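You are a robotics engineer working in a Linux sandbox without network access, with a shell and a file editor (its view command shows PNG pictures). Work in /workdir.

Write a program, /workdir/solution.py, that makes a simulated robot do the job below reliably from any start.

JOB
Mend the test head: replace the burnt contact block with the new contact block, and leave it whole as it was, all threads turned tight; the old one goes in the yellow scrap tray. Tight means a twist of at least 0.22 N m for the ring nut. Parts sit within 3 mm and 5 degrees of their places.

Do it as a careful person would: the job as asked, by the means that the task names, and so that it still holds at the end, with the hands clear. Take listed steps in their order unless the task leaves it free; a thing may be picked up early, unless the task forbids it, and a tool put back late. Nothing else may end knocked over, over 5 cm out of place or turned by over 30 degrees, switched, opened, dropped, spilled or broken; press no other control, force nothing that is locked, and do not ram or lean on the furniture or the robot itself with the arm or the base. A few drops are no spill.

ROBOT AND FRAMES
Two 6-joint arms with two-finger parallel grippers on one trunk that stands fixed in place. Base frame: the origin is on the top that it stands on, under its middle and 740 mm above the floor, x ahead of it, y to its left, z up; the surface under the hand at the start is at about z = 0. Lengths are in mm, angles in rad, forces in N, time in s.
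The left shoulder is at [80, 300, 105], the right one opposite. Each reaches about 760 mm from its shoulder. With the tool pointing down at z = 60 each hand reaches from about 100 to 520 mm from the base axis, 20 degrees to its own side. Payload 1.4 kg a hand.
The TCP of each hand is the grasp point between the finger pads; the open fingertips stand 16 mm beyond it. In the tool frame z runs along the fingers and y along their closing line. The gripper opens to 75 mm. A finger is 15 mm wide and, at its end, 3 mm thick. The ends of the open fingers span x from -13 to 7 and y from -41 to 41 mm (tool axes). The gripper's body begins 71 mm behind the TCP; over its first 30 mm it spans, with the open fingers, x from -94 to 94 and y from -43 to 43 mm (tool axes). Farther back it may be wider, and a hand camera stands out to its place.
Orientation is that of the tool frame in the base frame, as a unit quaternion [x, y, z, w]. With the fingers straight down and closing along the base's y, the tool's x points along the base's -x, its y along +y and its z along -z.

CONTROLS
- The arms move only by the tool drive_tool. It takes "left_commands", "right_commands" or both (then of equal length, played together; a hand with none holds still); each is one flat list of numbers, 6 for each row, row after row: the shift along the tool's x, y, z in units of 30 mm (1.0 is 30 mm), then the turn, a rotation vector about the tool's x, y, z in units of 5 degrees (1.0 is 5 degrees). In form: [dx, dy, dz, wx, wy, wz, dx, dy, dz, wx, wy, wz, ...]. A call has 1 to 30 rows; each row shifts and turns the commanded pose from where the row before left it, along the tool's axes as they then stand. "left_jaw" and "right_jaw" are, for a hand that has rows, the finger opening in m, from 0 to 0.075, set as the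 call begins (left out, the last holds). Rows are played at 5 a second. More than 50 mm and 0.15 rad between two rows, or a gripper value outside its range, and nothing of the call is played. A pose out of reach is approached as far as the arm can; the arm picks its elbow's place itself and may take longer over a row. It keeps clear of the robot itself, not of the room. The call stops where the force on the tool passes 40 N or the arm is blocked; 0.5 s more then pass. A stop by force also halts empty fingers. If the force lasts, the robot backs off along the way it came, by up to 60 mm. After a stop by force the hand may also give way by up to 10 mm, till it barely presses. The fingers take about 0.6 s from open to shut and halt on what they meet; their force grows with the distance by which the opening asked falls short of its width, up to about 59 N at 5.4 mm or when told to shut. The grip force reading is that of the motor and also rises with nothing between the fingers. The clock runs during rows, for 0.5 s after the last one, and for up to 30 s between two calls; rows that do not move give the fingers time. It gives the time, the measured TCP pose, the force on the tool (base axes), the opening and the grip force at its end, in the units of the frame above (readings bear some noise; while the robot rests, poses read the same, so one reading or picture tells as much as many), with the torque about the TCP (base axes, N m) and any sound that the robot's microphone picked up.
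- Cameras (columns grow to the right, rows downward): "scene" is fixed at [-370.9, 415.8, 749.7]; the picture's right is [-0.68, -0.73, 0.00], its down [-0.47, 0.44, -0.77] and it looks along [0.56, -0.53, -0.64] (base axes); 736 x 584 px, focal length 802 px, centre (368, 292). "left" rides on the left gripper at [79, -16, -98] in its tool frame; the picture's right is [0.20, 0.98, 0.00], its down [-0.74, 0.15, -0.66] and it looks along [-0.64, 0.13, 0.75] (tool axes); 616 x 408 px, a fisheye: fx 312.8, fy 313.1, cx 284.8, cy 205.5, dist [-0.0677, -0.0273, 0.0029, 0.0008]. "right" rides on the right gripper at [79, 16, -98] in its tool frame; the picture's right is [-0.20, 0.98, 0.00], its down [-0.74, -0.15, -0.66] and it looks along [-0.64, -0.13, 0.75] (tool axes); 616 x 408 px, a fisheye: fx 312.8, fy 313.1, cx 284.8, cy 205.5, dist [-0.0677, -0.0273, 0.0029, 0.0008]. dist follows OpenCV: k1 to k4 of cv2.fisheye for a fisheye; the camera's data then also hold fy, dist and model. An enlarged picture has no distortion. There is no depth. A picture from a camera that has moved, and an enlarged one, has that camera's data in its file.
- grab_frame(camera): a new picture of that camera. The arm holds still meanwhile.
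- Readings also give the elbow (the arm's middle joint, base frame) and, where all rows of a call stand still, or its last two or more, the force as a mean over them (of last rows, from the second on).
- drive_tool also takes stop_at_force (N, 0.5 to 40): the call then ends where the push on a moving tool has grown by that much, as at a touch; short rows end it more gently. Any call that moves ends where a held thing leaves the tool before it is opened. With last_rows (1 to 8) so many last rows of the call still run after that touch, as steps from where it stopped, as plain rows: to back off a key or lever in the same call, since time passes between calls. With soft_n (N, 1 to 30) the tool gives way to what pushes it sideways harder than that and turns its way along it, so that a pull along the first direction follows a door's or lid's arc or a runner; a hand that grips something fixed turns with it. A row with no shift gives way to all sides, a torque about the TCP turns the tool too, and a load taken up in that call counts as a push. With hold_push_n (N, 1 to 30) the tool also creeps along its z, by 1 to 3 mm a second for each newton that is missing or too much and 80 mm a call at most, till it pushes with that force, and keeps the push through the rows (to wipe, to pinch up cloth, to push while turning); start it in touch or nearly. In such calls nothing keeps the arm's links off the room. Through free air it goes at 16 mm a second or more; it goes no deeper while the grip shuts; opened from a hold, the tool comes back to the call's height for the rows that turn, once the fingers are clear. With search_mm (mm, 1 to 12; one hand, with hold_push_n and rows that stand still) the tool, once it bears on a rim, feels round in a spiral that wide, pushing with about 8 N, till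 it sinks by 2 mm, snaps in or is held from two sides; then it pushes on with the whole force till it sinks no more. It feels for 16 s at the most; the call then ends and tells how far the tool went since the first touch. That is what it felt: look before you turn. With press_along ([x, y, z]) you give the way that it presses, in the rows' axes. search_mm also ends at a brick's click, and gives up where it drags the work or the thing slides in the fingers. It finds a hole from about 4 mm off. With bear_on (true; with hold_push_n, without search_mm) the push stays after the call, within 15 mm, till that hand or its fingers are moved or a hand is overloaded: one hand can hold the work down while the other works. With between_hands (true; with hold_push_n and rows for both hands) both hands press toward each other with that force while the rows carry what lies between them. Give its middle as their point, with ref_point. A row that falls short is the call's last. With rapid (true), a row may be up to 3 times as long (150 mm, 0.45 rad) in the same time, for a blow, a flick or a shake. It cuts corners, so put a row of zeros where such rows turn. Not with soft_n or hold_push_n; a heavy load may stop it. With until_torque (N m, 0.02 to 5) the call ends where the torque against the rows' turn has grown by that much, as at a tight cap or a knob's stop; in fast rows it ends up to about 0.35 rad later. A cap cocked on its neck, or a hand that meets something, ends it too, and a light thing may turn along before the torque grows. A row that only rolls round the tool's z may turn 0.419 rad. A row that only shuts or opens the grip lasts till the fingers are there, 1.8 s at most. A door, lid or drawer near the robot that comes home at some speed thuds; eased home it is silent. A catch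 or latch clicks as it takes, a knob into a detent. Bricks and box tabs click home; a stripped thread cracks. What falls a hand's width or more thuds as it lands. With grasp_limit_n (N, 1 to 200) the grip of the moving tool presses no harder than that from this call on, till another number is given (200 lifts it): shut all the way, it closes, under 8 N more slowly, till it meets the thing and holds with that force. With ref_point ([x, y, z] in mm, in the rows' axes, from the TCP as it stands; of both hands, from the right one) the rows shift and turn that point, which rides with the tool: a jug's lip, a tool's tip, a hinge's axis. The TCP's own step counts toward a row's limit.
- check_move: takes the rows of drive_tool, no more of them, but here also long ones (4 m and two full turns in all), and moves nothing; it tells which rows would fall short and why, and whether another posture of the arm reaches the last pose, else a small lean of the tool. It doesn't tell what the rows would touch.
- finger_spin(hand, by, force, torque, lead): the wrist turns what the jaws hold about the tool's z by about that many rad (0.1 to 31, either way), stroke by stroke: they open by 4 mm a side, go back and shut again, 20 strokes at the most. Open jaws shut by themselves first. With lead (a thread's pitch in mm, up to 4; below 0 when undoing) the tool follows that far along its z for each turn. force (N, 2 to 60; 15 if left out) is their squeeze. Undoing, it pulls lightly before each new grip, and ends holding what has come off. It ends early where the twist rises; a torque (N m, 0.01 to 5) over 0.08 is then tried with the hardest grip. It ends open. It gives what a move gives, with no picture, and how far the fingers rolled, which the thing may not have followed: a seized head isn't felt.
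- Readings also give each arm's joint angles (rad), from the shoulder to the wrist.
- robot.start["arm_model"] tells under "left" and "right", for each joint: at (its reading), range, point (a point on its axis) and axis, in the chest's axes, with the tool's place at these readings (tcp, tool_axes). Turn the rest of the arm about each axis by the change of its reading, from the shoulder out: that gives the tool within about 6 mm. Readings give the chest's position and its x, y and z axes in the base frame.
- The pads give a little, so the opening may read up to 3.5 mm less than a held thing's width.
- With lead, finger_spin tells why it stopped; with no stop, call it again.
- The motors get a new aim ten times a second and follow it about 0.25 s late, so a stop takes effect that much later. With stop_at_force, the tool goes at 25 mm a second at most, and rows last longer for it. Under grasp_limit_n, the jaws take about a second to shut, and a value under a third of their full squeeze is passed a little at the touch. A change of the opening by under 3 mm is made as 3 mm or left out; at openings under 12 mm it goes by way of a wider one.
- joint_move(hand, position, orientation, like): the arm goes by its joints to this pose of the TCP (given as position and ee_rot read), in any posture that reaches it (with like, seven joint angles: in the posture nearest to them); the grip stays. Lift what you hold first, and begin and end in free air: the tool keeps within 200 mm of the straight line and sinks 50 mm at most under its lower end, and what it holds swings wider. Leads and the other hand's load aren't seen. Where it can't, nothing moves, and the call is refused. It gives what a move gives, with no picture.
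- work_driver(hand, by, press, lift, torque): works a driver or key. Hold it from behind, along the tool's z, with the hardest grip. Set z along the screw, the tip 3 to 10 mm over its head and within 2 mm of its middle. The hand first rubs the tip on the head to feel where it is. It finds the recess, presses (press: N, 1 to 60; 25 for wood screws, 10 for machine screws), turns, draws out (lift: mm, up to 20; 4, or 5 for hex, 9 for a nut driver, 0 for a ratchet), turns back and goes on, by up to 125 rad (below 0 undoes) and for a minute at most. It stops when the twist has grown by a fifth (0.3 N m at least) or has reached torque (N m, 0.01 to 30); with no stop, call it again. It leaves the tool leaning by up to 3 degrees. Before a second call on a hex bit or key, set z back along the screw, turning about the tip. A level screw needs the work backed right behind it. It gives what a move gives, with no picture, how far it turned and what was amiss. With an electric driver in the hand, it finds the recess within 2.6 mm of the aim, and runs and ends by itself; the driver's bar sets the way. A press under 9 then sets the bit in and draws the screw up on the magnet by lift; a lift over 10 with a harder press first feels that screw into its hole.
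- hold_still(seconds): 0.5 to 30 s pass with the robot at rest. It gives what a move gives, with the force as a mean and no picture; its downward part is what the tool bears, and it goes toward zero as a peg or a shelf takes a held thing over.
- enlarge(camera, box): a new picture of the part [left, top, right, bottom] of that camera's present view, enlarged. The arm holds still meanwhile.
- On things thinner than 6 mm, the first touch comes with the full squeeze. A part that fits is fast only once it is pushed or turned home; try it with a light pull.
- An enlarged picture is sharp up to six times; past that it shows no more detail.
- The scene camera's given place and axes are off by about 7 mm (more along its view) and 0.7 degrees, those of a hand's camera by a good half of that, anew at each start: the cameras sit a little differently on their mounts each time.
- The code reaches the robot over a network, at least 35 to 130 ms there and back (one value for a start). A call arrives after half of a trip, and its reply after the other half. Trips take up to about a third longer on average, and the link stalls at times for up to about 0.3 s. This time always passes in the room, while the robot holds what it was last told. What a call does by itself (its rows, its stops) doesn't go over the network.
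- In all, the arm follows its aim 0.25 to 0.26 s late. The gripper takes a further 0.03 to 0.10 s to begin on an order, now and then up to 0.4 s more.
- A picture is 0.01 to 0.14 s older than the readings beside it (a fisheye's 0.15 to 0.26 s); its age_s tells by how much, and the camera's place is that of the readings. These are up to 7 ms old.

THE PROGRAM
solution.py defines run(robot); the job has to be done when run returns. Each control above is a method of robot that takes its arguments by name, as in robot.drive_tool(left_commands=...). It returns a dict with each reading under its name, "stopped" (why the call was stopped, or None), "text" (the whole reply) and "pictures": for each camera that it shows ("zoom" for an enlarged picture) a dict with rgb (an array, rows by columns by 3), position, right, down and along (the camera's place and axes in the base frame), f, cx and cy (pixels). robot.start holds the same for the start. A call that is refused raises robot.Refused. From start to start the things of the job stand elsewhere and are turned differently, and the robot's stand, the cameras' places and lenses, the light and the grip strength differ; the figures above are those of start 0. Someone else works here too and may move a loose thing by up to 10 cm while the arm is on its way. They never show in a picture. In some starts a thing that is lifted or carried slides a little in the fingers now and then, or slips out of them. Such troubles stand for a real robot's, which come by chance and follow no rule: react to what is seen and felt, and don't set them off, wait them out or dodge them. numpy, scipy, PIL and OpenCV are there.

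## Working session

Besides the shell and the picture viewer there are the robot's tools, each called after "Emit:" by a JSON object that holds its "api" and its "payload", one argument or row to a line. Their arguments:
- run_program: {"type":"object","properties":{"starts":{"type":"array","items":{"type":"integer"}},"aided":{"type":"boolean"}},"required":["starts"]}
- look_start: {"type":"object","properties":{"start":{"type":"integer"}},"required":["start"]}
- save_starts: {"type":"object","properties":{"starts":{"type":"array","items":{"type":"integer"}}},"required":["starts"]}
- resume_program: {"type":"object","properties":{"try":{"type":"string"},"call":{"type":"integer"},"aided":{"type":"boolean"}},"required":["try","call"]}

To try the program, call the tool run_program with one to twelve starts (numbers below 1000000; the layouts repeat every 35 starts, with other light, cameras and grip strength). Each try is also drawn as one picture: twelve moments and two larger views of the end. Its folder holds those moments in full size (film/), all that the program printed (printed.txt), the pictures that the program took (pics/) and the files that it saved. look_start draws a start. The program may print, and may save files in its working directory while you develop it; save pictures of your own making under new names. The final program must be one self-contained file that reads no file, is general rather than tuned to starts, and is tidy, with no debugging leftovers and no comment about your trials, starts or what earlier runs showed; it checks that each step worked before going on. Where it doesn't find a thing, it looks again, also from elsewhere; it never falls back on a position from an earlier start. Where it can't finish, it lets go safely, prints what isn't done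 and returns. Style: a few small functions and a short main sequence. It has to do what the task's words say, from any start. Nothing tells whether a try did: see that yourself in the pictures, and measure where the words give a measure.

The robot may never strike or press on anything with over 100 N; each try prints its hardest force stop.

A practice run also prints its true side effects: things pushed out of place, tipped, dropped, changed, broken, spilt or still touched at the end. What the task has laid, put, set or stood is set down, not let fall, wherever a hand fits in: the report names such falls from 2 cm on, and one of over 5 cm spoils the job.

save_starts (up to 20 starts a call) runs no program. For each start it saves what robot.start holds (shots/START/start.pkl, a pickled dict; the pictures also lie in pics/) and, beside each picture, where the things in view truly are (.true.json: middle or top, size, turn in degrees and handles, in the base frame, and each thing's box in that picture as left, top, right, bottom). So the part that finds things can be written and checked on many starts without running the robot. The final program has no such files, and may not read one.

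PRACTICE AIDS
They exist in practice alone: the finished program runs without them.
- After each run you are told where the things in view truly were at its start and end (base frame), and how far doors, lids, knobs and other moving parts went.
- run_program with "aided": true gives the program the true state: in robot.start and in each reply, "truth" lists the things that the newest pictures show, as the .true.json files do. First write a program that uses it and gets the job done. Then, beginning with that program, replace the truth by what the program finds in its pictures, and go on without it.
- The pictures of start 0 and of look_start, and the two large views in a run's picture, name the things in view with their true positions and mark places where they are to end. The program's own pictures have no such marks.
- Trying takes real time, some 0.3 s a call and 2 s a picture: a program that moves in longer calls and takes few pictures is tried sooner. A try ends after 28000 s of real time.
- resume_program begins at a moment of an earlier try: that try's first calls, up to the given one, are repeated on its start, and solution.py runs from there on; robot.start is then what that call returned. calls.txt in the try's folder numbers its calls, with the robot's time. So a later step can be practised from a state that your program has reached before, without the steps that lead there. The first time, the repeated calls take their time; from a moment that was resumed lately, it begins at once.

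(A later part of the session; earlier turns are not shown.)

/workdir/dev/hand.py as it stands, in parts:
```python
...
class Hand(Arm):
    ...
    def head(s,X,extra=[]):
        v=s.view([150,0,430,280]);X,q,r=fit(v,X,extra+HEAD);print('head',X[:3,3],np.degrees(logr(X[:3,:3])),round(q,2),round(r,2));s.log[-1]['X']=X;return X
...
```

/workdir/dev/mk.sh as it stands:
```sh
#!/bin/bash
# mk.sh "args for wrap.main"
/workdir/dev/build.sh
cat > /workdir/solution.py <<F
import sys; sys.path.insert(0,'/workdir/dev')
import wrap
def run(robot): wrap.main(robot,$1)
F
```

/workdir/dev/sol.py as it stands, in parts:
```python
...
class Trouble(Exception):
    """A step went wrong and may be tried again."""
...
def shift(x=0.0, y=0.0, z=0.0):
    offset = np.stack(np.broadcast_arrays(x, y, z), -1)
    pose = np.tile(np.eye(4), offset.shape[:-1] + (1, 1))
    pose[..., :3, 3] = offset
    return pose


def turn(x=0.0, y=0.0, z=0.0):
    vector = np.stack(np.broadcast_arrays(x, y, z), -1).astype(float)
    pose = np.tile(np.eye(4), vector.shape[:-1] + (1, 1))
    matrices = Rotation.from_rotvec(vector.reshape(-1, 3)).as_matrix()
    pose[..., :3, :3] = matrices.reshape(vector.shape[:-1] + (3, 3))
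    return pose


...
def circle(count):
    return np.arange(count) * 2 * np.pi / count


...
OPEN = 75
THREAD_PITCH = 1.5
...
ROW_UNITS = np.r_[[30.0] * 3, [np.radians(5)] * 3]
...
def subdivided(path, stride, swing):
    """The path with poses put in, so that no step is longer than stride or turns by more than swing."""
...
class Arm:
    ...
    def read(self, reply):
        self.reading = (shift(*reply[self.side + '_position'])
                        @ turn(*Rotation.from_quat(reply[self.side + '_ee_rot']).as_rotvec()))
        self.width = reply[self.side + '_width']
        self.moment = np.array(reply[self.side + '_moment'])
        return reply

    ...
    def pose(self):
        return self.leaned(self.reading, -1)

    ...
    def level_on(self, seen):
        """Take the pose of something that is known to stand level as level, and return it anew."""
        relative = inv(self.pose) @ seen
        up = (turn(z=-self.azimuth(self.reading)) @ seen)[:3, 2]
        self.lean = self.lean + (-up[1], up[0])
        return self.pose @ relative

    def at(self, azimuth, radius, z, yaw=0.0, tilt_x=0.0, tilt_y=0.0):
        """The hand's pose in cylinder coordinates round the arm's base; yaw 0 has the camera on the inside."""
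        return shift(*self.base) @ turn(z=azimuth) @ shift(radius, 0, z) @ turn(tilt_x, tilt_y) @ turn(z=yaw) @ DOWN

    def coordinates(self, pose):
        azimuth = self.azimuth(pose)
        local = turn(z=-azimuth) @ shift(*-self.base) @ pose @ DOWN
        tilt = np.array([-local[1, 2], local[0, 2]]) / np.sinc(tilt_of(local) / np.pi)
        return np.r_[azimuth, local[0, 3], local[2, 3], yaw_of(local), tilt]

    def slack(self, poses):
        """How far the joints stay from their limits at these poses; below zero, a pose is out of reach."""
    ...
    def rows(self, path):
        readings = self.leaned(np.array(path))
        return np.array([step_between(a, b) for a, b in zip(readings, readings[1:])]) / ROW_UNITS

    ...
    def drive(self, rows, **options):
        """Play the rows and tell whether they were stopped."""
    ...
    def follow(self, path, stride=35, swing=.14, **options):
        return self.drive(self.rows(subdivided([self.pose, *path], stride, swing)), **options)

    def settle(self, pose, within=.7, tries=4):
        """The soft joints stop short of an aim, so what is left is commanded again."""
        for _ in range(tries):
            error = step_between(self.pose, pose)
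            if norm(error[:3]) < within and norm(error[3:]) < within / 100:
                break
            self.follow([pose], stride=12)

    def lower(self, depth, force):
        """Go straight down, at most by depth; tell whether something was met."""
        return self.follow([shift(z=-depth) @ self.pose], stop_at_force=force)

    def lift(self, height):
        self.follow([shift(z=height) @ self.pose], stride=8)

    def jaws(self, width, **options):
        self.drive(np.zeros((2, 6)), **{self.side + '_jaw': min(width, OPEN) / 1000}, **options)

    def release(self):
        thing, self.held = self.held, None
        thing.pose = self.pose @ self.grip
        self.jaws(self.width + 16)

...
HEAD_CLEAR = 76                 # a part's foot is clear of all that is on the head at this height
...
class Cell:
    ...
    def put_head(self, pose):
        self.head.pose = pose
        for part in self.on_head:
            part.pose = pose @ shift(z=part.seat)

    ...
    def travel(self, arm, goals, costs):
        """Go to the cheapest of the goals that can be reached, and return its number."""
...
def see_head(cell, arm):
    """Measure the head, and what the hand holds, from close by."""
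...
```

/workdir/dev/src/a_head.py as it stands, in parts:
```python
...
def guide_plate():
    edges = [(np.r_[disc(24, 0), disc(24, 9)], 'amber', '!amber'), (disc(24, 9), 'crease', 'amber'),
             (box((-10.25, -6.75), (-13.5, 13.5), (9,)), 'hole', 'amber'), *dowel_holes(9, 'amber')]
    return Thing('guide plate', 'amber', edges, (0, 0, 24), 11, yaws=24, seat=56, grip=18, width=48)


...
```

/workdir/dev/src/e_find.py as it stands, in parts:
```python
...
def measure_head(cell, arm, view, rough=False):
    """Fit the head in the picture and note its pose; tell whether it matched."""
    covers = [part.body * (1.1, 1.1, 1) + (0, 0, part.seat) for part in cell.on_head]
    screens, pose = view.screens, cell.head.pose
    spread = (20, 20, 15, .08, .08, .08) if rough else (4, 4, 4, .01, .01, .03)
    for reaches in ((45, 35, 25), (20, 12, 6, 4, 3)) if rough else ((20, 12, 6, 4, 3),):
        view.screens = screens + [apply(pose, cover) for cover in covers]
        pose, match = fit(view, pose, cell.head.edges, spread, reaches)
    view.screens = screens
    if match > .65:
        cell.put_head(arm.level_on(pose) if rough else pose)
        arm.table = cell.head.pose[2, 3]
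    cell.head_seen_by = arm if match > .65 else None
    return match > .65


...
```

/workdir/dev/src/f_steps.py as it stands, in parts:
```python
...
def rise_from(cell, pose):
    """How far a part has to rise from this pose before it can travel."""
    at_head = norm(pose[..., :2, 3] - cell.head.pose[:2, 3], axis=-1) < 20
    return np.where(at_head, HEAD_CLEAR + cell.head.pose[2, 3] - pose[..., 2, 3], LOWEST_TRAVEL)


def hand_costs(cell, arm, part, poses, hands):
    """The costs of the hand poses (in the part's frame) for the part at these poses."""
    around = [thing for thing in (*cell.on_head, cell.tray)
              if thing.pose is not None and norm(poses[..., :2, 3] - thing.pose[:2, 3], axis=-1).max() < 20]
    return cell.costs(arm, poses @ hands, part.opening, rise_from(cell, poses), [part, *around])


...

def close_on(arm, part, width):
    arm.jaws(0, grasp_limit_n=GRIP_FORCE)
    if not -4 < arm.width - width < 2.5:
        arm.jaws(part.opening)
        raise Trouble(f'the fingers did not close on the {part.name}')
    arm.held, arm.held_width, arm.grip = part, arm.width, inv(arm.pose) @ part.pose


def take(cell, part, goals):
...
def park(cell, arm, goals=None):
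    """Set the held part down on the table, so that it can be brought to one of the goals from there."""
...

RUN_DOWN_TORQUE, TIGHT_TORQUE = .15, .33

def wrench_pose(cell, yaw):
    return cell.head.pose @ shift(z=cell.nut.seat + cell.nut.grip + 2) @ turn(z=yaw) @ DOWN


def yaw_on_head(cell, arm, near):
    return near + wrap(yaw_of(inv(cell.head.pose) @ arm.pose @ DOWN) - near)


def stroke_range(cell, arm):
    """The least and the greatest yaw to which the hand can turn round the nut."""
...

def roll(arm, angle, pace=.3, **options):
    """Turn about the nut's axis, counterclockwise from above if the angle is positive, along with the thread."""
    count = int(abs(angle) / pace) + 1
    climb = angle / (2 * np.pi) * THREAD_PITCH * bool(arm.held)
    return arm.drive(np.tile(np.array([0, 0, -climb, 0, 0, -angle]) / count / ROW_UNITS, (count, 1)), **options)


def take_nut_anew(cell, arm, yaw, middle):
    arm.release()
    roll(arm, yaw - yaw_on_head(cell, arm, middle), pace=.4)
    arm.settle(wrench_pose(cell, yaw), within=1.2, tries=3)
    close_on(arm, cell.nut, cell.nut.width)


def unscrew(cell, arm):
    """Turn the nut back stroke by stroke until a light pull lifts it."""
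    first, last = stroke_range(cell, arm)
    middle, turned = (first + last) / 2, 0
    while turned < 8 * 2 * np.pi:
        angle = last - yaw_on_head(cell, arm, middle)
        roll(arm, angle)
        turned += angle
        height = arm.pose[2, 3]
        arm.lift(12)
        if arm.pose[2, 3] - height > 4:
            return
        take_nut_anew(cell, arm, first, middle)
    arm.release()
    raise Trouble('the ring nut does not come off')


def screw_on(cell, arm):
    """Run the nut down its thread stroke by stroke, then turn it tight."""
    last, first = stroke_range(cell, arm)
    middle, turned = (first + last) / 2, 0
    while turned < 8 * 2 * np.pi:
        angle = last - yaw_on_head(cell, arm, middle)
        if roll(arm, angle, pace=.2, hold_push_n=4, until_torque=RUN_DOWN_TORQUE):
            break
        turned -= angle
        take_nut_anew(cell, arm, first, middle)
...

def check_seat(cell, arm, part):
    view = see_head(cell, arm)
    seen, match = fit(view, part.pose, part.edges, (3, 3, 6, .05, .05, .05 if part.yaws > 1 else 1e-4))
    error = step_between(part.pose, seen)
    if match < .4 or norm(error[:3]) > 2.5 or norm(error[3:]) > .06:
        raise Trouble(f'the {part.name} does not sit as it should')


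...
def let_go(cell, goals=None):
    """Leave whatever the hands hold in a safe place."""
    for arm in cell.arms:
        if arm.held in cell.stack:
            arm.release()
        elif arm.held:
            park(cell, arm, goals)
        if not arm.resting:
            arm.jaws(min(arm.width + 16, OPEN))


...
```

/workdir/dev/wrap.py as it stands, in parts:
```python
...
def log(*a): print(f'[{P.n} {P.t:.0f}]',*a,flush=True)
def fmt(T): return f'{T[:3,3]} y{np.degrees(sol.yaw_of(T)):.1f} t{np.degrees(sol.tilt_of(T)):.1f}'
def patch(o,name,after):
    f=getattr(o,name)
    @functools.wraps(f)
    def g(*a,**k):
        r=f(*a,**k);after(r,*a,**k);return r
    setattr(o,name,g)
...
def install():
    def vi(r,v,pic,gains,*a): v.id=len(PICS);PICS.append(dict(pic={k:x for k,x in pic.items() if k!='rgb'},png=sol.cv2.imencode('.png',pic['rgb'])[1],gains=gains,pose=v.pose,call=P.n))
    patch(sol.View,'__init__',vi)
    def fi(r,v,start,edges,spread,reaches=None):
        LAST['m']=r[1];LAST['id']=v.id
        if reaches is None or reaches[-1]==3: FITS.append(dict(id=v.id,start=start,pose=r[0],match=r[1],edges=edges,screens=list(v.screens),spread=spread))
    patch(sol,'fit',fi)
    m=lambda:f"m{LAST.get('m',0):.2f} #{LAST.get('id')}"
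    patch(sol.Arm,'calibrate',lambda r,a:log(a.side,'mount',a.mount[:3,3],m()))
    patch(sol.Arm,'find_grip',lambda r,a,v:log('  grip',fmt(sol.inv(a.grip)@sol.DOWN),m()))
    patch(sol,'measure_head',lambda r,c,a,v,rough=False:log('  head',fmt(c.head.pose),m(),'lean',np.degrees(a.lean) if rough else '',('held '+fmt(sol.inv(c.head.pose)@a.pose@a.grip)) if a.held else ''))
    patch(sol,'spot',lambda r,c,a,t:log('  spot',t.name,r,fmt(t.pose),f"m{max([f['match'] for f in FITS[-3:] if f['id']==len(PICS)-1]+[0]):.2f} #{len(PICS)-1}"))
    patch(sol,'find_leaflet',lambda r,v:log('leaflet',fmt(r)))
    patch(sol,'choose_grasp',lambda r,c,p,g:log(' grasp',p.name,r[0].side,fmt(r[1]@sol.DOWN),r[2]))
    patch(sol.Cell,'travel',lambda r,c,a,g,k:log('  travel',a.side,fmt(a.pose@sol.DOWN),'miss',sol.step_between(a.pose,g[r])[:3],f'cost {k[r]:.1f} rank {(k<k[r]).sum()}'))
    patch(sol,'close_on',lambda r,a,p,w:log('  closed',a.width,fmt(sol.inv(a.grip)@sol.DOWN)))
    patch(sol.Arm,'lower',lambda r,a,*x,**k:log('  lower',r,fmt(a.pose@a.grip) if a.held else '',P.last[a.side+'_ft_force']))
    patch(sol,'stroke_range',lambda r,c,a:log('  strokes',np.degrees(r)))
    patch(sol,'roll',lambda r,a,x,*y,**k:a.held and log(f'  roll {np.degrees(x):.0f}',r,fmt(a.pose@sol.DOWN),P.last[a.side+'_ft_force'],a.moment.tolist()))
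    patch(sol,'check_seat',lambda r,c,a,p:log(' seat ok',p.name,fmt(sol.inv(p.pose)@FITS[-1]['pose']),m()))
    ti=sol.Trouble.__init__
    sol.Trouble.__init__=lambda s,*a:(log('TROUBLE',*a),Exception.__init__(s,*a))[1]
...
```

View /workdir/runs/021_start3/film.png

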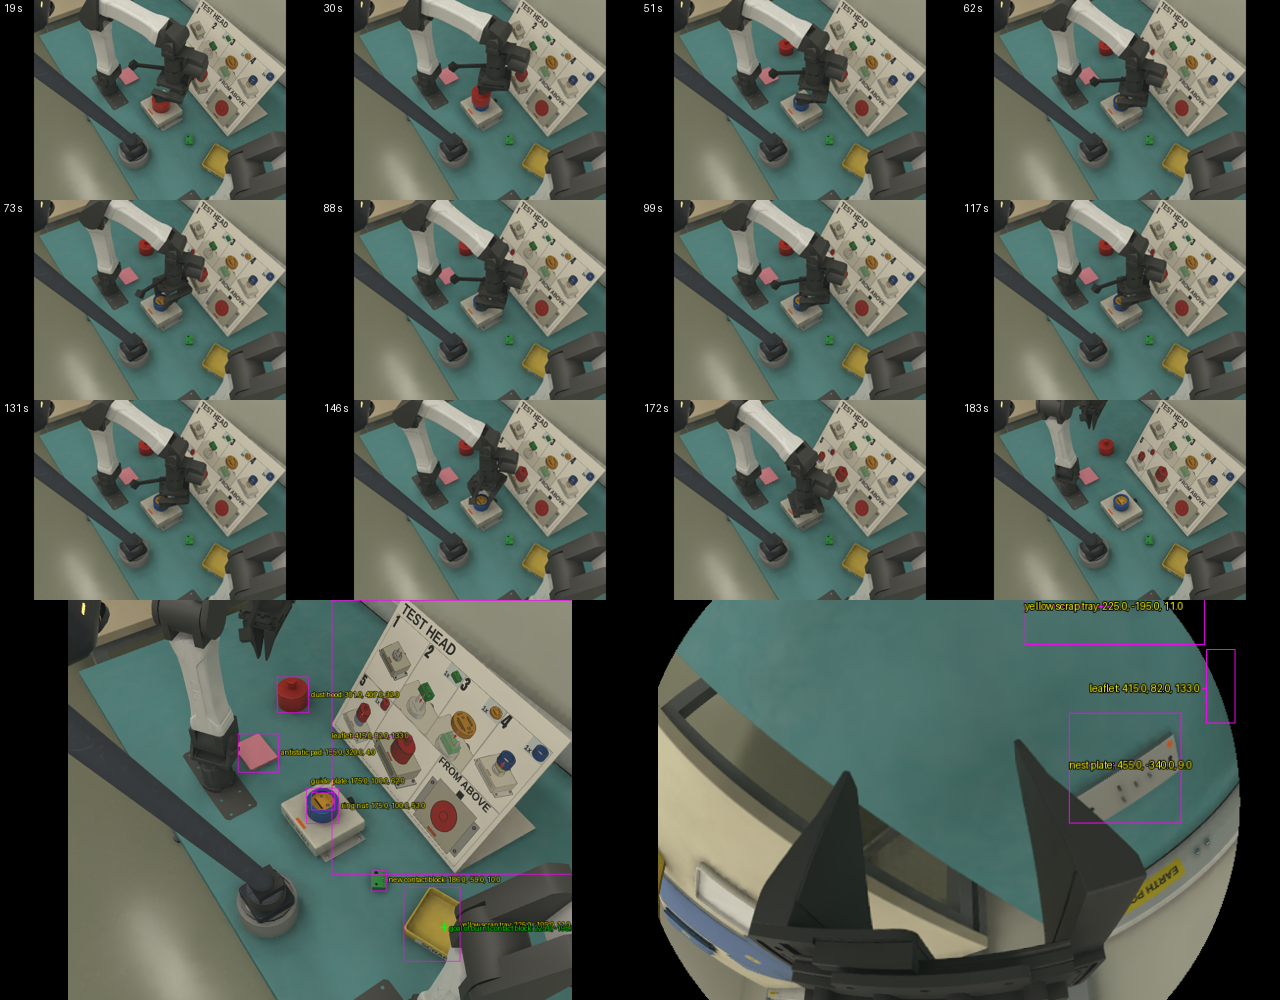

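```bash
cd /workdir/dev; cp -r src src_v1; python3 - <<'E'
import re
p='src/f_steps.py';s=open(p).read()
a=s.index('def roll(arm');b=s.index('def check_seat')
new='''def roll(arm, angle, pace=.3, **options):
    """Turn the nut, counterclockwise from above if the angle is positive, and go along with its thread."""
    count = int(abs(angle) / pace) + 1
    row = np.array([0, 0, -angle / (2 * np.pi) * THREAD_PITCH, 0, 0, -angle]) / count / ROW_UNITS
    return arm.drive(np.tile(row, (count, 1)), **options)


def take_nut_anew(cell, arm, yaw, middle):
    arm.jaws(OPEN)
    yaws = np.linspace(yaw_on_head(cell, arm, middle), yaw, 13)
    arm.follow(wrench_pose(cell, yaws[1:]), swing=.14)
    arm.settle(wrench_pose(cell, yaw), within=1.5, tries=2)
    close_on(arm, cell.nut, cell.nut.width)


def unscrew(cell, arm):
    """Turn the nut back stroke by stroke until a light pull lifts it."""
    first, last = stroke_range(cell, arm)
    middle, turned = (first + last) / 2, 0
    while turned < MOST_TURNS:
        angle = last - yaw_on_head(cell, arm, middle)
        roll(arm, angle)
        turned += angle
        height = arm.pose[2, 3]
        arm.lift(12)
        if arm.pose[2, 3] - height > 4 and abs(arm.width - cell.nut.width) < 4:
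            return
        take_nut_anew(cell, arm, first, middle)
    raise Trouble('the ring nut does not come off')


def tighten(arm, idle):
    """Turn on in small steps until the twist is well above the idle one; tell whether it got there."""
    for _ in range(18):
        arm.drive(np.r_[[(0, 0, 0, 0, 0, .04)], np.zeros((2, 6))] / ROW_UNITS)
        if arm.moment[2] - idle > TIGHT_TORQUE:
            return True
    return False


def screw_on(cell, arm):
    """Run the nut down its thread stroke by stroke, then turn it tight."""
    last, first = stroke_range(cell, arm)
    middle, turned, idle = (first + last) / 2, 0, [0.0]
    while turned < MOST_TURNS:
        angle = last - yaw_on_head(cell, arm, middle)
        if roll(arm, angle, pace=.2, hold_push_n=4, until_torque=RUN_DOWN_TORQUE):
            take_nut_anew(cell, arm, min(middle + .4, first), middle)
            if tighten(arm, np.median(idle)):
                return
        else:
            idle.append(arm.moment[2])
        turned += max(-angle, 1)
        take_nut_anew(cell, arm, first, middle)
    raise Trouble('the ring nut does not get tight')


# ---------------------------------------------------------------- putting parts on the head

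def on_seat(cell, part):
    return cell.head.pose @ shift(z=part.seat) @ turn(z=circle(24 if part is cell.nut else 1))


def foot_height(cell, arm):
    return (inv(cell.head.pose) @ arm.pose @ arm.grip)[2, 3]


def come_down(arm, start, aim, depth):
    """Go up from start and in one even move down to that depth below the aim.

    The way is always the same, so that the soft joints lag alike each time and the lag drops out.
    """
    place = arm.coordinates(aim)
    for run_up in (22, 17, 12):
        aside = arm.at(*place + (-6 / place[1], -4, run_up, .04, .02, 0))
        if arm.slack(aside) > .01:
            break
    clear = shift(z=max(aim[2, 3] + 7 - start[2, 3], 0)) @ start
    descent = subdivided(shift(z=[.64 * run_up, -depth]) @ aim, 4, .14)
    arm.drive(arm.rows([*subdivided([start, clear, aside], 35, .14), aside, *descent]))


def thread_on(cell, arm, yaw):
    """Get the held part past the top of what stands on the head, correcting the aim after each touch."""
    rim = max(other.seat + other.height for other in cell.on_head)
    depth = -5
    for attempt in range(14):
        see_head(cell, arm)
        foot = foot_height(cell, arm)
        if foot < rim - 3.5:
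            return
        start = shift(z=rim - depth - foot if depth > 0 else 0) @ arm.pose
        depth = 6.5 if attempt else -5
        come_down(arm, start, cell.head.pose @ shift(z=rim) @ turn(z=yaw) @ inv(arm.grip), depth)
    arm.lift(15)
    raise Trouble(f'the {arm.held.name} does not go on')


def fit_on(cell, arm):
    """Bring the held part down onto its seat, and see that it sits."""
    part, hand = arm.held, inv(arm.grip)
    seats = on_seat(cell, part)
    costs = hand_costs(cell, arm, part, seats, hand)
    above = shift(z=HEAD_CLEAR - part.seat + np.array([[8], [0]])) @ seats @ hand
    number = cell.travel(arm, above.reshape(-1, 4, 4), np.r_[costs, costs + 1]) % len(seats)
    thread_on(cell, arm, circle(len(seats))[number])
    seated = part.seat + (8 if part is cell.nut else 3)
    for force in (6, 10, 15):
        if foot_height(cell, arm) > seated:
            arm.lower(foot_height(cell, arm) - part.seat + 12, force)
    if foot_height(cell, arm) > seated:
        arm.lift(rise_from(cell, arm.pose @ arm.grip))
        raise Trouble(f'the {part.name} sticks on its way down')
    cell.stack.append(part)
    arm.held = None
    if part is cell.nut:
        screw_on(cell, arm)
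    arm.jaws(arm.width + 16)
    arm.lift(35)
    check_seat(cell, arm, part)


'''
s=s[:a]+new+s[b:]
s=s.replace("RUN_DOWN_TORQUE, TIGHT_TORQUE = .15, .33","RUN_DOWN_TORQUE, TIGHT_TORQUE = .15, .37\nMOST_TURNS = 8 * 2 * np.pi")
s=s.replace('''        raise Trouble(f'the fingers did not close on the {part.name}')
    arm.held, arm.held_width, arm.grip = part, arm.width, inv(arm.pose) @ part.pose
''','''        raise Trouble(f'the fingers did not close on the {part.name}')
''')
s=s.replace('''    close_on(arm, part, width)
    if on_head:
        if part is cell.nut:
            unscrew(cell, arm)
        cell.stack.remove(part)
''','''    close_on(arm, part, width)
    grip = inv(arm.pose) @ part.pose
    if on_head:
        if part is cell.nut:
            unscrew(cell, arm)
        cell.stack.remove(part)
    arm.held, arm.held_width, arm.grip = part, arm.width, grip
''')
s=s.replace('''        if arm.held in cell.stack:
            arm.release()
        elif arm.held:
            park(cell, arm, goals)
        if not arm.resting:
            arm.jaws(min(arm.width + 16, OPEN))
''','''        if arm.held:
            park(cell, arm, goals)
        elif not arm.resting:
            arm.jaws(arm.width + 16)
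''')
open(p,'w').write(s)
E
grep -n "def come_down" -B3 src/f_steps.py | head; cat > /tmp/p.py <<'E'
E
grep -n "close_on\|'roll'" wrap.py
```

```text
256-    return (inv(cell.head.pose) @ arm.pose @ arm.grip)[2, 3]
257-
258-
259:def come_down(arm, start, aim, depth):
47:    patch(sol,'close_on',lambda r,a,p,w:log('  closed',a.width,fmt(sol.inv(a.grip)@sol.DOWN)))
50:    patch(sol,'roll',lambda r,a,x,*y,**k:a.held and log(f'  roll {np.degrees(x):.0f}',r,fmt(a.pose@sol.DOWN),P.last[a.side+'_ft_force'],a.moment.tolist()))
```

```bash
cd /workdir/dev; python3 - <<'E'
p='src/f_steps.py';s=open(p).read()
s=s.replace('''    yaws = np.linspace(yaw_on_head(cell, arm, middle), yaw, 13)
    arm.follow(wrench_pose(cell, yaws[1:]), swing=.14)
    arm.settle(wrench_pose(cell, yaw), within=1.5, tries=2)
''','''    roll(arm, yaw - yaw_on_head(cell, arm, middle), pace=.4)
    arm.settle(wrench_pose(cell, yaw), within=1.5, tries=3)
''')
a=s.index('def thread_on');b=s.index('def fit_on')
s=s[:a]+'''def thread_on(cell, arm, yaw):
    """Get the held part past the top of what stands on the head, correcting the aim after each touch."""
    rim, pressed = max(other.seat + other.height for other in cell.on_head), 0
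    see_head(cell, arm)
    for depth in [-5] + [6.5] * 12:
        aim = cell.head.pose @ shift(z=rim) @ turn(z=yaw) @ inv(arm.grip)
        come_down(arm, shift(z=-pressed) @ arm.pose, aim, depth)
        see_head(cell, arm)
        if foot_height(cell, arm) < rim - 3.5:
            return
        pressed = (foot_height(cell, arm) - rim + depth) * (depth > 0)
    arm.lift(15)
    raise Trouble(f'the {arm.held.name} does not go on')


'''+s[b:]
open(p,'w').write(s)
p='src/e_find.py';s=open(p).read()
s=s.replace("cell.put_head(arm.level_on(pose) if rough else pose)","cell.put_head(arm.level_on(pose))")
open(p,'w').write(s)
p='src/a_head.py';s=open(p).read()
s=s.replace("(0, 0, 24), 11, yaws=24","(0, 0, 24), 9, yaws=24")
open(p,'w').write(s)
p='wrap.py';s=open(p).read()
s=s.replace("log('  closed',a.width,fmt(sol.inv(a.grip)@sol.DOWN))","log('  closed',a.width,fmt(sol.inv(p.pose)@a.pose@sol.DOWN))")
s=s.replace("lambda r,a,x,*y,**k:a.held and log(f'  roll","lambda r,a,x,*y,**k:k.get('pace')!=.4 and log(f'  roll")
s=s.replace("'lean',np.degrees(a.lean) if rough else ''","'lean',np.degrees(a.lean)")
s=s.replace("    ti=sol.Trouble","    patch(sol,'tighten',lambda r,a,i:log(f'  tighten {r} idle {i:.2f}',fmt(a.pose@sol.DOWN),a.moment.tolist()))\n    ti=sol.Trouble")
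open(p,'w').write(s)
E
./mk.sh "verb=1"; python3 -c "import sol"
```

```text
(no output)
```

Emit:
{"api": "run_program", "payload": {
  "starts": [0,1,2,12]
}}

```text
start 0: the program ran to its end; ended at 9 s after 8 calls; force stops 0; side effects: head build leaflet is still touched; picture: runs/022_start0/film.png
truly, at the start (base frame, mm): new contact block middle [186.0, 132.0, 10.0], turned 36.0 degrees; dust hood middle [125.0, -50.0, 66.0], turned -90.0 degrees; yellow scrap tray top [261.0, -320.0, 4.0], turned -129.0 degrees; yellow scrap tray middle [261.0, -320.0, 11.0], turned -129.0 degrees; nest plate middle [405.0, -490.0, 9.0], turned -96.0 degrees; leaflet middle [413.0, 54.0, 133.0], turned -78.0 degrees; antistatic pad middle [105.0, 170.0, 4.0], turned -90.0 degrees
truly, at the end (base frame, mm): new contact block middle [186.0, 132.0, 10.0], turned 36.0 degrees; dust hood middle [125.0, -50.0, 66.0], turned -90.0 degrees; yellow scrap tray top [261.0, -320.0, 4.0], turned -129.0 degrees; yellow scrap tray middle [261.0, -320.0, 11.0], turned -129.0 degrees; nest plate middle [405.0, -490.0, 9.0], turned -96.0 degrees; leaflet middle [396.0, 56.0, 133.0], turned -73.0 degrees; antistatic pad middle [105.0, 170.0, 4.0], turned -90.0 degrees
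[0 0] == 0 find the parts (real 0s, checks 0)
[0 0] leaflet [435.  30.   0.] y12.6 t0.0
[2 3] TROUBLE the left arm did not get out of the way
Stopped: the left arm did not get out of the way. Not done: find the parts, take off the dust hood, take off the ring nut, take off the guide plate, scrap the burnt block, put on the new contact block, put on the guide plate, put on the ring nut, put on the dust hood.
[4 5] TROUBLE the left arm did not get out of the way
The hands are not clear yet: the left arm did not get out of the way.
[6 7] TROUBLE the left arm did not get out of the way
The hands are not clear yet: the left arm did not get out of the way.
[8 9] TROUBLE the left arm did not get out of the way
The hands are not clear yet: the left arm did not get out of the way.
[8 9] end real 14s cpu 2s

start 1: the program ran to its end; ended at 664 s after 556 calls; force stops 0; side effects: none; picture: runs/022_start1/film.png
truly, at the start (base frame, mm): new contact block middle [22.0, 117.0, 10.0], turned -91.0 degrees; dust hood middle [175.0, 50.0, 66.0], turned -90.0 degrees; yellow scrap tray top [106.0, -156.0, 4.0], turned -104.0 degrees; nest plate middle [455.0, -390.0, 9.0], turned -95.0 degrees; antistatic pad middle [155.0, 270.0, 4.0], turned -90.0 degrees; leaflet middle [471.0, -22.0, 133.0], turned -79.0 degrees; yellow scrap tray middle [106.0, -156.0, 11.0], turned -104.0 degrees
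truly, at the end (base frame, mm): dust hood middle [176.0, 52.0, 66.0], turned -88.0 degrees; burnt contact block middle [105.0, -154.0, 14.0], turned 16.0 degrees; yellow scrap tray top [106.0, -156.0, 4.0], turned -104.0 degrees; antistatic pad middle [155.0, 270.0, 4.0], turned -90.0 degrees; nest plate middle [455.0, -390.0, 9.0], turned -95.0 degrees; yellow scrap tray middle [106.0, -156.0, 11.0], turned -104.0 degrees
 lean [-2.4 -0.9] 
[494 595] TROUBLE the dust hood does not sit as it should
Trying again: the dust hood does not sit as it should.
[497 597]  grasp dust hood left [ 0.  0. 62.] y-90.0 t0.0 21
[500 600]   travel left [171.8  54.1 134.9] y-86.7 t0.2 miss [-1.  -0.   1.2] cost 0.0 rank 0
[502 601]   head [171.8  53.6   2.7] y3.4 t0.0 m0.92 #70 lean [-2.4 -0.8] 
[507 608]   closed 20.6 [-0.4  0.  61.9] y-90.1 t0.1
[510 612]   travel left [172.5  52.8 148.5] y-86.7 t0.3 miss [ 0.9 -1.1 -0.1] cost 0.8 rank 0
[512 612]   grip [-0.7 -0.4 60.9] y-90.1 t1.3 m1.00 #71
[512 612]   head [171.6  53.5   3.1] y3.4 t0.0 m0.92 #71 lean [-2.3 -0.9] held [ 1.   1.5 84.5] y0.1 t1.8
[515 616]   grip [-0.4 -0.6 61.3] y-90.1 t1.4 m0.96 #72
[515 616]   head [172.1  53.7   2.8] y3.5 t0.0 m0.91 #72 lean [-2.4 -1.1] held [-1.5  0.6 74.5] y0.3 t0.6
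[518 620]   grip [-0.2 -0.5 61.4] y-90.1 t1.3 m0.97 #73
[518 620]   head [171.9  53.2   2.8] y3.5 t0.0 m0.90 #73 lean [-2.4 -1.1] held [-0.2  0.7 62.5] y-0.4 t0.2
[519 622]   lower True [170.8  54.1  38.4] y3.1 t0.1 [-0.5, -0.1, 0.1]
[523 626]   head [171.7  53.5   2.9] y3.4 t0.0 m0.93 #74 lean [-2.4 -0.9] 
[523 626] TROUBLE the dust hood does not sit as it should
Trying again: the dust hood does not sit as it should.
[526 627]  grasp dust hood left [ 0.  0. 62.] y-90.0 t0.0 21
[529 630]   travel left [171.1  54.1 137.1] y-86.9 t1.0 miss [-0.5  0.6  3.2] cost 0.0 rank 0
[531 631]   head [172.   53.5   2.7] y3.4 t0.0 m0.92 #75 lean [-2.4 -0.8] 
[536 638]   closed 20.6 [ 0.4 -0.2 61. ] y-90.1 t0.1
[539 641]   travel left [172.7  54.1 148.7] y-86.8 t0.4 miss [-0.8 -0.3  1. ] cost 0.7 rank 0
[541 642]   grip [-0.4 -1.  60.3] y-90.1 t1.3 m1.00 #76
[541 642]   head [171.6  53.8   3.1] y3.4 t0.0 m0.94 #76 lean [-2.3 -1. ] held [ 0.9  3.1 85.4] y-0.1 t1.9
[544 645]   grip [-0.2 -0.8 60.3] y-90.1 t1.4 m0.98 #77
[544 645]   head [171.8  53.5   2.9] y3.5 t0.0 m0.90 #77 lean [-2.4 -1.1] held [-0.3 -1.5 75.8] y0.1 t0.4
[547 649]   grip [-0.2 -0.9 60.2] y-90.1 t1.4 m0.94 #78
[547 649]   head [171.8  53.3   2.8] y3.4 t0.0 m0.90 #78 lean [-2.4 -1.1] held [ 0.6 -0.  64. ] y0.1 t0.1
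[548 651]   lower True [173.   53.7  38.5] y3.4 t0.4 [0.4, -0.9, -0.5]
[552 655]   head [171.5  53.    3. ] y3.3 t0.0 m0.92 #79 lean [-2.4 -0.9] 
[552 655] TROUBLE the dust hood does not sit as it should
Trying again: the dust hood does not sit as it should.
Stopped: the dust hood could not be brought to its place. Not done: put on the dust hood.
[556 664] end real 960s cpu 16s

start 2: the program ran to its end; ended at 663 s after 550 calls; force stops 0; side effects: none; picture: runs/022_start2/film.png
truly, at the start (base frame, mm): new contact block middle [255.0, 145.0, 18.0], turned -82.0 degrees; dust hood middle [175.0, 0.0, 66.0], turned -90.0 degrees; antistatic pad middle [240.0, 176.0, 4.0], turned -116.0 degrees; nest plate middle [455.0, -440.0, 9.0], turned -95.0 degrees; yellow scrap tray middle [206.0, -208.0, 11.0], turned -64.0 degrees; leaflet middle [495.0, 28.0, 133.0], turned -77.0 degrees
truly, at the end (base frame, mm): dust hood middle [175.0, 2.0, 66.0], turned -88.0 degrees; burnt contact block middle [206.0, -210.0, 14.0], turned -64.0 degrees; yellow scrap tray top [206.0, -208.0, 4.0], turned -64.0 degrees; nest plate middle [455.0, -440.0, 9.0], turned -95.0 degrees; yellow scrap tray middle [206.0, -208.0, 11.0], turned -64.0 degrees; antistatic pad middle [240.0, 177.0, 4.0], turned -116.0 degrees
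3.3] 
[488 595] TROUBLE the dust hood does not sit as it should
Trying again: the dust hood does not sit as it should.
[491 597]  grasp dust hood left [ 0.  0. 62.] y-90.0 t0.0 21
[494 600]   travel left [170.   -9.1 138.7] y-90.9 t1.1 miss [-0.2 -0.6  4.7] cost 0.0 rank 0
[496 601]   head [169.7  -9.1   2.7] y-0.9 t0.0 m0.92 #72 lean [-1.8 -3.1] 
[503 609]   closed 20.7 [ 0.1 -0.7 61.1] y-90.1 t0.2
[506 612]   travel left [170.9  -9.9 146.8] y-91.1 t0.0 miss [ 0.1 -1.1 -1. ] cost 0.8 rank 0
[508 614]   grip [-0.2 -0.9 60.5] y-90.1 t1.4 m0.98 #73
[508 614]   head [169.3  -8.6   2.9] y-0.9 t0.0 m0.90 #73 lean [-1.8 -3.2] held [ 1.4  1.1 83.5] y-0.0 t1.5
[511 617]   grip [-0.2 -1.1 60.7] y-90.1 t1.2 m0.99 #74
[511 617]   head [169.6  -9.2   3. ] y-0.8 t0.0 m0.90 #74 lean [-1.8 -3.3] held [-1.6 -0.3 74.4] y0.4 t0.4
[514 620]   grip [-0.6 -0.9 60.5] y-90.1 t1.2 m0.99 #75
[514 620]   head [169.6  -9.4   3.1] y-0.8 t0.0 m0.90 #75 lean [-1.8 -3.4] held [-0.5  1.3 60.8] y-0.1 t0.7
[515 623]   lower True [168.9  -8.1  39.1] y-0.9 t0.2 [-0.2, 2.0, -0.4]
[519 627]   head [169.8  -9.2   2.8] y-0.9 t0.0 m0.90 #76 lean [-1.8 -3.2] 
[519 627] TROUBLE the dust hood does not sit as it should
Trying again: the dust hood does not sit as it should.
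[522 628]  grasp dust hood left [ 0.  0. 62.] y-90.0 t0.0 21
[525 631]   travel left [169.7  -8.9 135.4] y-91.1 t0.1 miss [-0.3  0.1  1.6] cost 0.0 rank 0
[527 632]   head [169.4  -9.2   2.7] y-0.9 t0.0 m0.92 #77 lean [-1.8 -3.1] 
[531 638]   closed 20.6 [-1.1 -0.1 60.8] y-90.0 t0.2
[534 642]   travel left [170.   -9.5 150.6] y-90.5 t0.4 miss [ 0.3 -1.7  3.1] cost 0.8 rank 0
[536 643]   grip [-0.2 -0.1 59.7] y-90.0 t1.3 m0.98 #78
[536 643]   head [168.7  -9.1   2.9] y-1.0 t0.0 m0.90 #78 lean [-1.8 -3.3] held [ 0.9  0.9 87.9] y0.4 t1.2
[539 646]   grip [-0.5 -0.4 60.2] y-90.0 t1.2 m0.98 #79
[539 646]   head [169.8  -9.3   2.9] y-0.8 t0.0 m0.89 #79 lean [-1.7 -3.3] held [-2.8 -0.8 74.2] y-0.1 t0.3
[542 650]   grip [-0.5 -0.4 60. ] y-90.0 t1.3 m1.00 #80
[542 650]   head [169.7  -9.4   3. ] y-0.8 t0.0 m0.89 #80 lean [-1.8 -3.4] held [ 0.4  0.7 61.9] y-0.1 t0.2
[543 652]   lower True [169.3  -8.8  38.4] y-1.1 t0.2 [0.4, 0.9, -1.2]
[547 656]   head [169.8  -9.1   2.7] y-0.9 t0.0 m0.91 #81 lean [-1.8 -3.2] 
[547 656] TROUBLE the dust hood does not sit as it should
Trying again: the dust hood does not sit as it should.
Stopped: the dust hood could not be brought to its place. Not done: put on the dust hood.
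[550 663] end real 937s cpu 17s

start 12: the program ran to its end; ended at 596 s after 441 calls; force stops 0; side effects: none; picture: runs/022_start12/film.png
truly, at the start (base frame, mm): new contact block middle [103.0, 509.0, 10.0], turned -152.0 degrees; dust hood middle [175.0, 200.0, 66.0], turned -90.0 degrees; yellow scrap tray top [254.0, -67.0, 4.0], turned -108.0 degrees; nest plate middle [455.0, -240.0, 9.0], turned -95.0 degrees; leaflet middle [449.0, 292.0, 133.0], turned -74.0 degrees; antistatic pad middle [155.0, 420.0, 4.0], turned -90.0 degrees; yellow scrap tray middle [254.0, -67.0, 11.0], turned -108.0 degrees
truly, at the end (base frame, mm): dust hood middle [175.0, 201.0, 66.0], turned -90.0 degrees; burnt contact block middle [252.0, -81.0, 14.0], turned -168.0 degrees; yellow scrap tray top [254.0, -67.0, 4.0], turned -108.0 degrees; antistatic pad middle [155.0, 420.0, 4.0], turned -90.0 degrees; leaflet middle [449.0, 292.0, 133.0], turned -74.0 degrees; nest plate middle [455.0, -240.0, 9.0], turned -95.0 degrees; yellow scrap tray middle [254.0, -67.0, 11.0], turned -108.0 degrees
 [178.3 209.7 148.8] y-100.8 t1.0 miss [-0.3 -3.9  1.8] cost 4.8 rank 0
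[386 539]   grip [ 0.2 -1.1 61.6] y-105.2 t0.5 m0.94 #48
[386 539]   head [174.9 218.1  -1.2] y4.3 t0.0 m0.81 #48 lean [-0.6  4.9] held [ 2.7 -7.7 88.3] y0.1 t0.2
[388 540]   grip [-0.  -1.3 61.4] y-105.2 t0.4 m0.96 #49
[388 540]   head [175.3 219.2  -0.5] y4.4 t0.0 m0.87 #49 lean [-0.6  4.9] held [ 2.4 -8.9 87.9] y-0.0 t0.5
[391 543]   grip [-0.1 -1.8 61.6] y-105.2 t0.4 m1.00 #50
[391 543]   head [176.6 220.1  -0.6] y4.7 t0.0 m0.91 #50 lean [-0.7  5. ] held [-3.4  0.8 74.3] y0.1 t0.5
[394 546]   grip [-0.1 -1.6 61.6] y-105.2 t0.4 m0.93 #51
[394 546]   head [176.2 219.4  -0.7] y4.6 t0.0 m0.92 #51 lean [-0.8  5. ] held [ 0.   0.9 62.2] y0.3 t0.1
[395 549]   lower True [176.3 220.7  34.9] y4.8 t0.4 [-0.1, 0.5, -0.4]
[399 553]   head [176.1 218.9  -0.8] y4.5 t0.0 m0.92 #52 lean [-0.7  5.1] 
[399 553] TROUBLE the dust hood does not sit as it should
Trying again: the dust hood does not sit as it should.
[402 554]  grasp dust hood left [ 0.  0. 62.] y15.0 t0.0 21
[405 560]   travel left [177.7 216.7 131.6] y18.5 t0.2 miss [0.8 2.6 1.4] cost 0.0 rank 0
[407 561]   head [176.1 218.9  -0.8] y4.5 t0.0 m0.34 #53 lean [-0.7  5.1] 
[407 561] TROUBLE the head was not recognised
Trying again: the head was not recognised.
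[410 562]  grasp dust hood left [ 0.  0. 62.] y15.0 t0.0 21
[413 565]   travel left [175.3 218.7 130.9] y19.7 t0.4 miss [-0.9 -0.   0.7] cost 0.0 rank 0
[415 566]   head [177.  207.3  -0.2] y4.5 t0.0 m0.91 #54 lean [-1.6  4.2] 
[417 567]   head [177.8 207.7   0.7] y4.7 t0.0 m0.95 #55 lean [-2.1  4.7] 
[422 574]   closed 20.6 [-0.7 -0.7 61.7] y15.1 t0.5
[425 578]   travel left [176.8 206.8 146.6] y19.9 t0.4 miss [-0.4 -0.   0.2] cost 4.4 rank 0
[427 579]   grip [-0.1 -0.3 60.5] y15.1 t1.0 m1.00 #56
[427 579]   head [176.1 207.7   0.8] y4.4 t0.0 m0.94 #56 lean [-2.3  4.6] held [-0.4 -1.1 85.3] y0.5 t1.1
[430 582]   grip [-0.4 -0.2 60.8] y15.1 t1.0 m1.00 #57
[430 582]   head [177.4 208.8   0.1] y4.6 t0.0 m0.94 #57 lean [-2.5  4.7] held [ 0.2 -1.8 77.9] y-0.2 t0.9
[433 585]   grip [-0.5 -0.2 60.8] y15.1 t1.1 m0.95 #58
[433 585]   head [177.3 208.3   0.6] y4.7 t0.0 m0.94 #58 lean [-2.5  4.7] held [-0.5  0.9 61.2] y0.4 t0.6
[434 587]   lower True [176.6 209.1  35.7] y5.0 t0.6 [-0.9, -0.2, -1.4]
[438 591]   head [176.9 207.9   0.8] y4.5 t0.0 m0.95 #59 lean [-2.4  4.7] 
[438 591]  seat ok dust hood [-0.4  0.6  1.1] y0.0 t1.3 m0.80 #59
The test head is mended.
[441 596] end real 857s cpu 14s
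```

```bash
cd /workdir; for s in 1 2 12; do echo "--- $s"; grep -E "TROUBLE|==|tighten|seat ok|stop:|odd" runs/022_start$s/printed.txt | cut -c1-150 | uniq | head -32; done
```

```text
--- 1
[0 0] == 0 find the parts (real 0s, checks 0)
[19 20] == 1 take off the dust hood (real 36s, checks 3)
[39 44] == 2 take off the ring nut (real 76s, checks 6)
[100 133] == 3 take off the guide plate (real 219s, checks 11)
[121 161] == 4 scrap the burnt block (real 259s, checks 14)
[151 195] == 5 put on the new contact block (real 317s, checks 19)
[157 208]    odd drive_tool {'the left forearm leant on something, up to 11 N': ''}
[180 224]    odd drive_tool {'the left forearm leant on something, up to 10 N': ''}
[199 246]  seat ok new contact block [-0.8  0.2 -0.6] y-0.3 t0.6 m0.49 #26
[199 246] == 6 put on the guide plate (real 410s, checks 33)
[233 286]  seat ok guide plate [ 0.6 -0.4 -0.2] y-0.0 t0.3 m0.79 #32
[233 286] == 7 put on the ring nut (real 474s, checks 38)
[291 382]    stop: stopped in row 22 (left hand): the torque grew by the amount asked; the commanded pose is now the measured one
[303 396]   tighten True idle 0.06 [169.8  50.8  74.5] y-53.4 t0.6 [0.02, -0.22, 0.51]
[307 400]  seat ok ring nut [ 0.1  0.1 -0.5] y-0.0 t0.3 m0.84 #38
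[307 400] == 8 put on the dust hood (real 660s, checks 45)
[341 441] TROUBLE the dust hood does not sit as it should
[372 472] TROUBLE the dust hood does not sit as it should
[403 503] TROUBLE the dust hood does not sit as it should
[433 533] TROUBLE the dust hood does not sit as it should
[464 565] TROUBLE the dust hood does not sit as it should
[494 595] TROUBLE the dust hood does not sit as it should
[523 626] TROUBLE the dust hood does not sit as it should
[552 655] TROUBLE the dust hood does not sit as it should
--- 2
[0 0] == 0 find the parts (real 0s, checks 0)
[19 20] == 1 take off the dust hood (real 36s, checks 3)
[41 45] == 2 take off the ring nut (real 75s, checks 6)
[95 123] == 3 take off the guide plate (real 205s, checks 11)
[118 152] == 4 scrap the burnt block (real 247s, checks 14)
[152 190] == 5 put on the new contact block (real 311s, checks 20)
[190 234]  seat ok new contact block [ 0.2 -0.4 -1.1] y0.2 t0.4 m0.71 #26
[190 234] == 6 put on the guide plate (real 384s, checks 26)
[227 280]  seat ok guide plate [ 0.3  0.1 -0.2] y-0.3 t0.2 m0.89 #33
[227 280] == 7 put on the ring nut (real 454s, checks 32)
[290 375]    stop: stopped in row 3 (right hand): the torque grew by the amount asked; the commanded pose is now the measured one
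[299 386]   tighten True idle 0.04 [183.7  -7.   70.1] y84.2 t0.3 [0.03, 0.26, 0.48]
[303 390]  seat ok ring nut [-0.2  0.1 -0.6] y-0.0 t0.3 m0.76 #39
[303 390] == 8 put on the dust hood (real 625s, checks 39)
[337 429] TROUBLE the dust hood does not sit as it should
[373 476] TROUBLE the dust hood does not sit as it should
[402 506] TROUBLE the dust hood does not sit as it should
[431 536] TROUBLE the dust hood does not sit as it should
[459 565] TROUBLE the dust hood does not sit as it should
[488 595] TROUBLE the dust hood does not sit as it should
[519 627] TROUBLE the dust hood does not sit as it should
[547 656] TROUBLE the dust hood does not sit as it should
--- 12
[0 0] == 0 find the parts (real 0s, checks 0)
[19 20] == 1 take off the dust hood (real 38s, checks 3)
[41 50] == 2 take off the ring nut (real 87s, checks 6)
[61 78]    odd drive_tool {'left hand out of reach, approached as far as the arm can': "row 1 (row 1: the arm would meet the robot's body; short by 8.
[62 78]    odd drive_tool {'left hand out of reach, approached as far as the arm can': "row 1 (row 1: the arm would meet the robot's body; short by 9.
[63 79]    odd drive_tool {'left hand out of reach, approached as far as the arm can': "row 1 (row 1: the arm would meet the robot's body; short by 9.
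[69 91]    odd drive_tool {'left hand out of reach, approached as far as the arm can': "row 2 (row 2: the arm would meet the robot's body; short by 8.
[70 91]    odd drive_tool {'left hand out of reach, approached as far as the arm can': "row 1 (row 1: the arm would meet the robot's body; short by 9.
[71 92]    odd drive_tool {'left hand out of reach, approached as far as the arm can': "row 1 (row 1: the arm would meet the robot's body; short by 9.
[77 103]    odd drive_tool {'left hand out of reach, approached as far as the arm can': "row 2 (row 2: the arm would meet the robot's body; short by 1
[78 104]    odd drive_tool {'left hand out of reach, approached as far as the arm can': "row 1 (row 1: the arm would meet the robot's body; short by 9
[79 105]    odd drive_tool {'left hand out of reach, approached as far as the arm can': "row 1 (row 1: the arm would meet the robot's body; short by 9
[85 116]    odd drive_tool {'left hand out of reach, approached as far as the arm can': "row 2 (row 2: the arm would meet the robot's body; short by 1
[86 117]    odd drive_tool {'left hand out of reach, approached as far as the arm can': "row 1 (row 1: the arm would meet the robot's body; short by 1
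[87 118]    odd drive_tool {'left hand out of reach, approached as far as the arm can': "row 1 (row 1: the arm would meet the robot's body; short by 1
[93 129]    odd drive_tool {'left hand out of reach, approached as far as the arm can': "row 2 (row 2: the arm would meet the robot's body; short by 1
[94 130]    odd drive_tool {'left hand out of reach, approached as far as the arm can': "row 1 (row 1: the arm would meet the robot's body; short by 1
[95 130]    odd drive_tool {'left hand out of reach, approached as far as the arm can': "row 1 (row 1: the arm would meet the robot's body; short by 1
[107 149] == 3 take off the guide plate (real 244s, checks 11)
[127 173] == 4 scrap the burnt block (real 279s, checks 14)
[155 209] == 5 put on the new contact block (real 345s, checks 19)
[177 247] TROUBLE the head was not recognised
[220 302]  seat ok new contact block [ 0.4 -0.4 -1. ] y0.3 t0.5 m0.63 #29
[220 302] == 6 put on the guide plate (real 499s, checks 30)
[253 343]  seat ok guide plate [-0.5  0.3 -0.1] y-0.1 t0.2 m0.81 #35
[253 343] == 7 put on the ring nut (real 561s, checks 35)
[287 384]    odd drive_tool {'left hand out of reach, approached as far as the arm can': "row 1 (row 1: the arm would meet the robot's body; short by 
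[288 385]    odd drive_tool {'left hand out of reach, approached as far as the arm can': "row 1 (row 1: the arm would meet the robot's body; short by 
[289 386]    odd drive_tool {'left hand out of reach, approached as far as the arm can': "row 1 (row 1: the arm would meet the robot's body; short by 
[294 399]    odd drive_tool {'left hand out of reach, approached as far as the arm can': "row 1 (row 1: the arm would meet the robot's body; short by 
[295 400]    odd drive_tool {'left hand out of reach, approached as far as the arm can': "row 1 (row 1: the arm would meet the robot's body; short by 
[296 400]    odd drive_tool {'left hand out of reach, approached as far as the arm can': "row 1 (row 1: the arm would meet the robot's body; short by 
```

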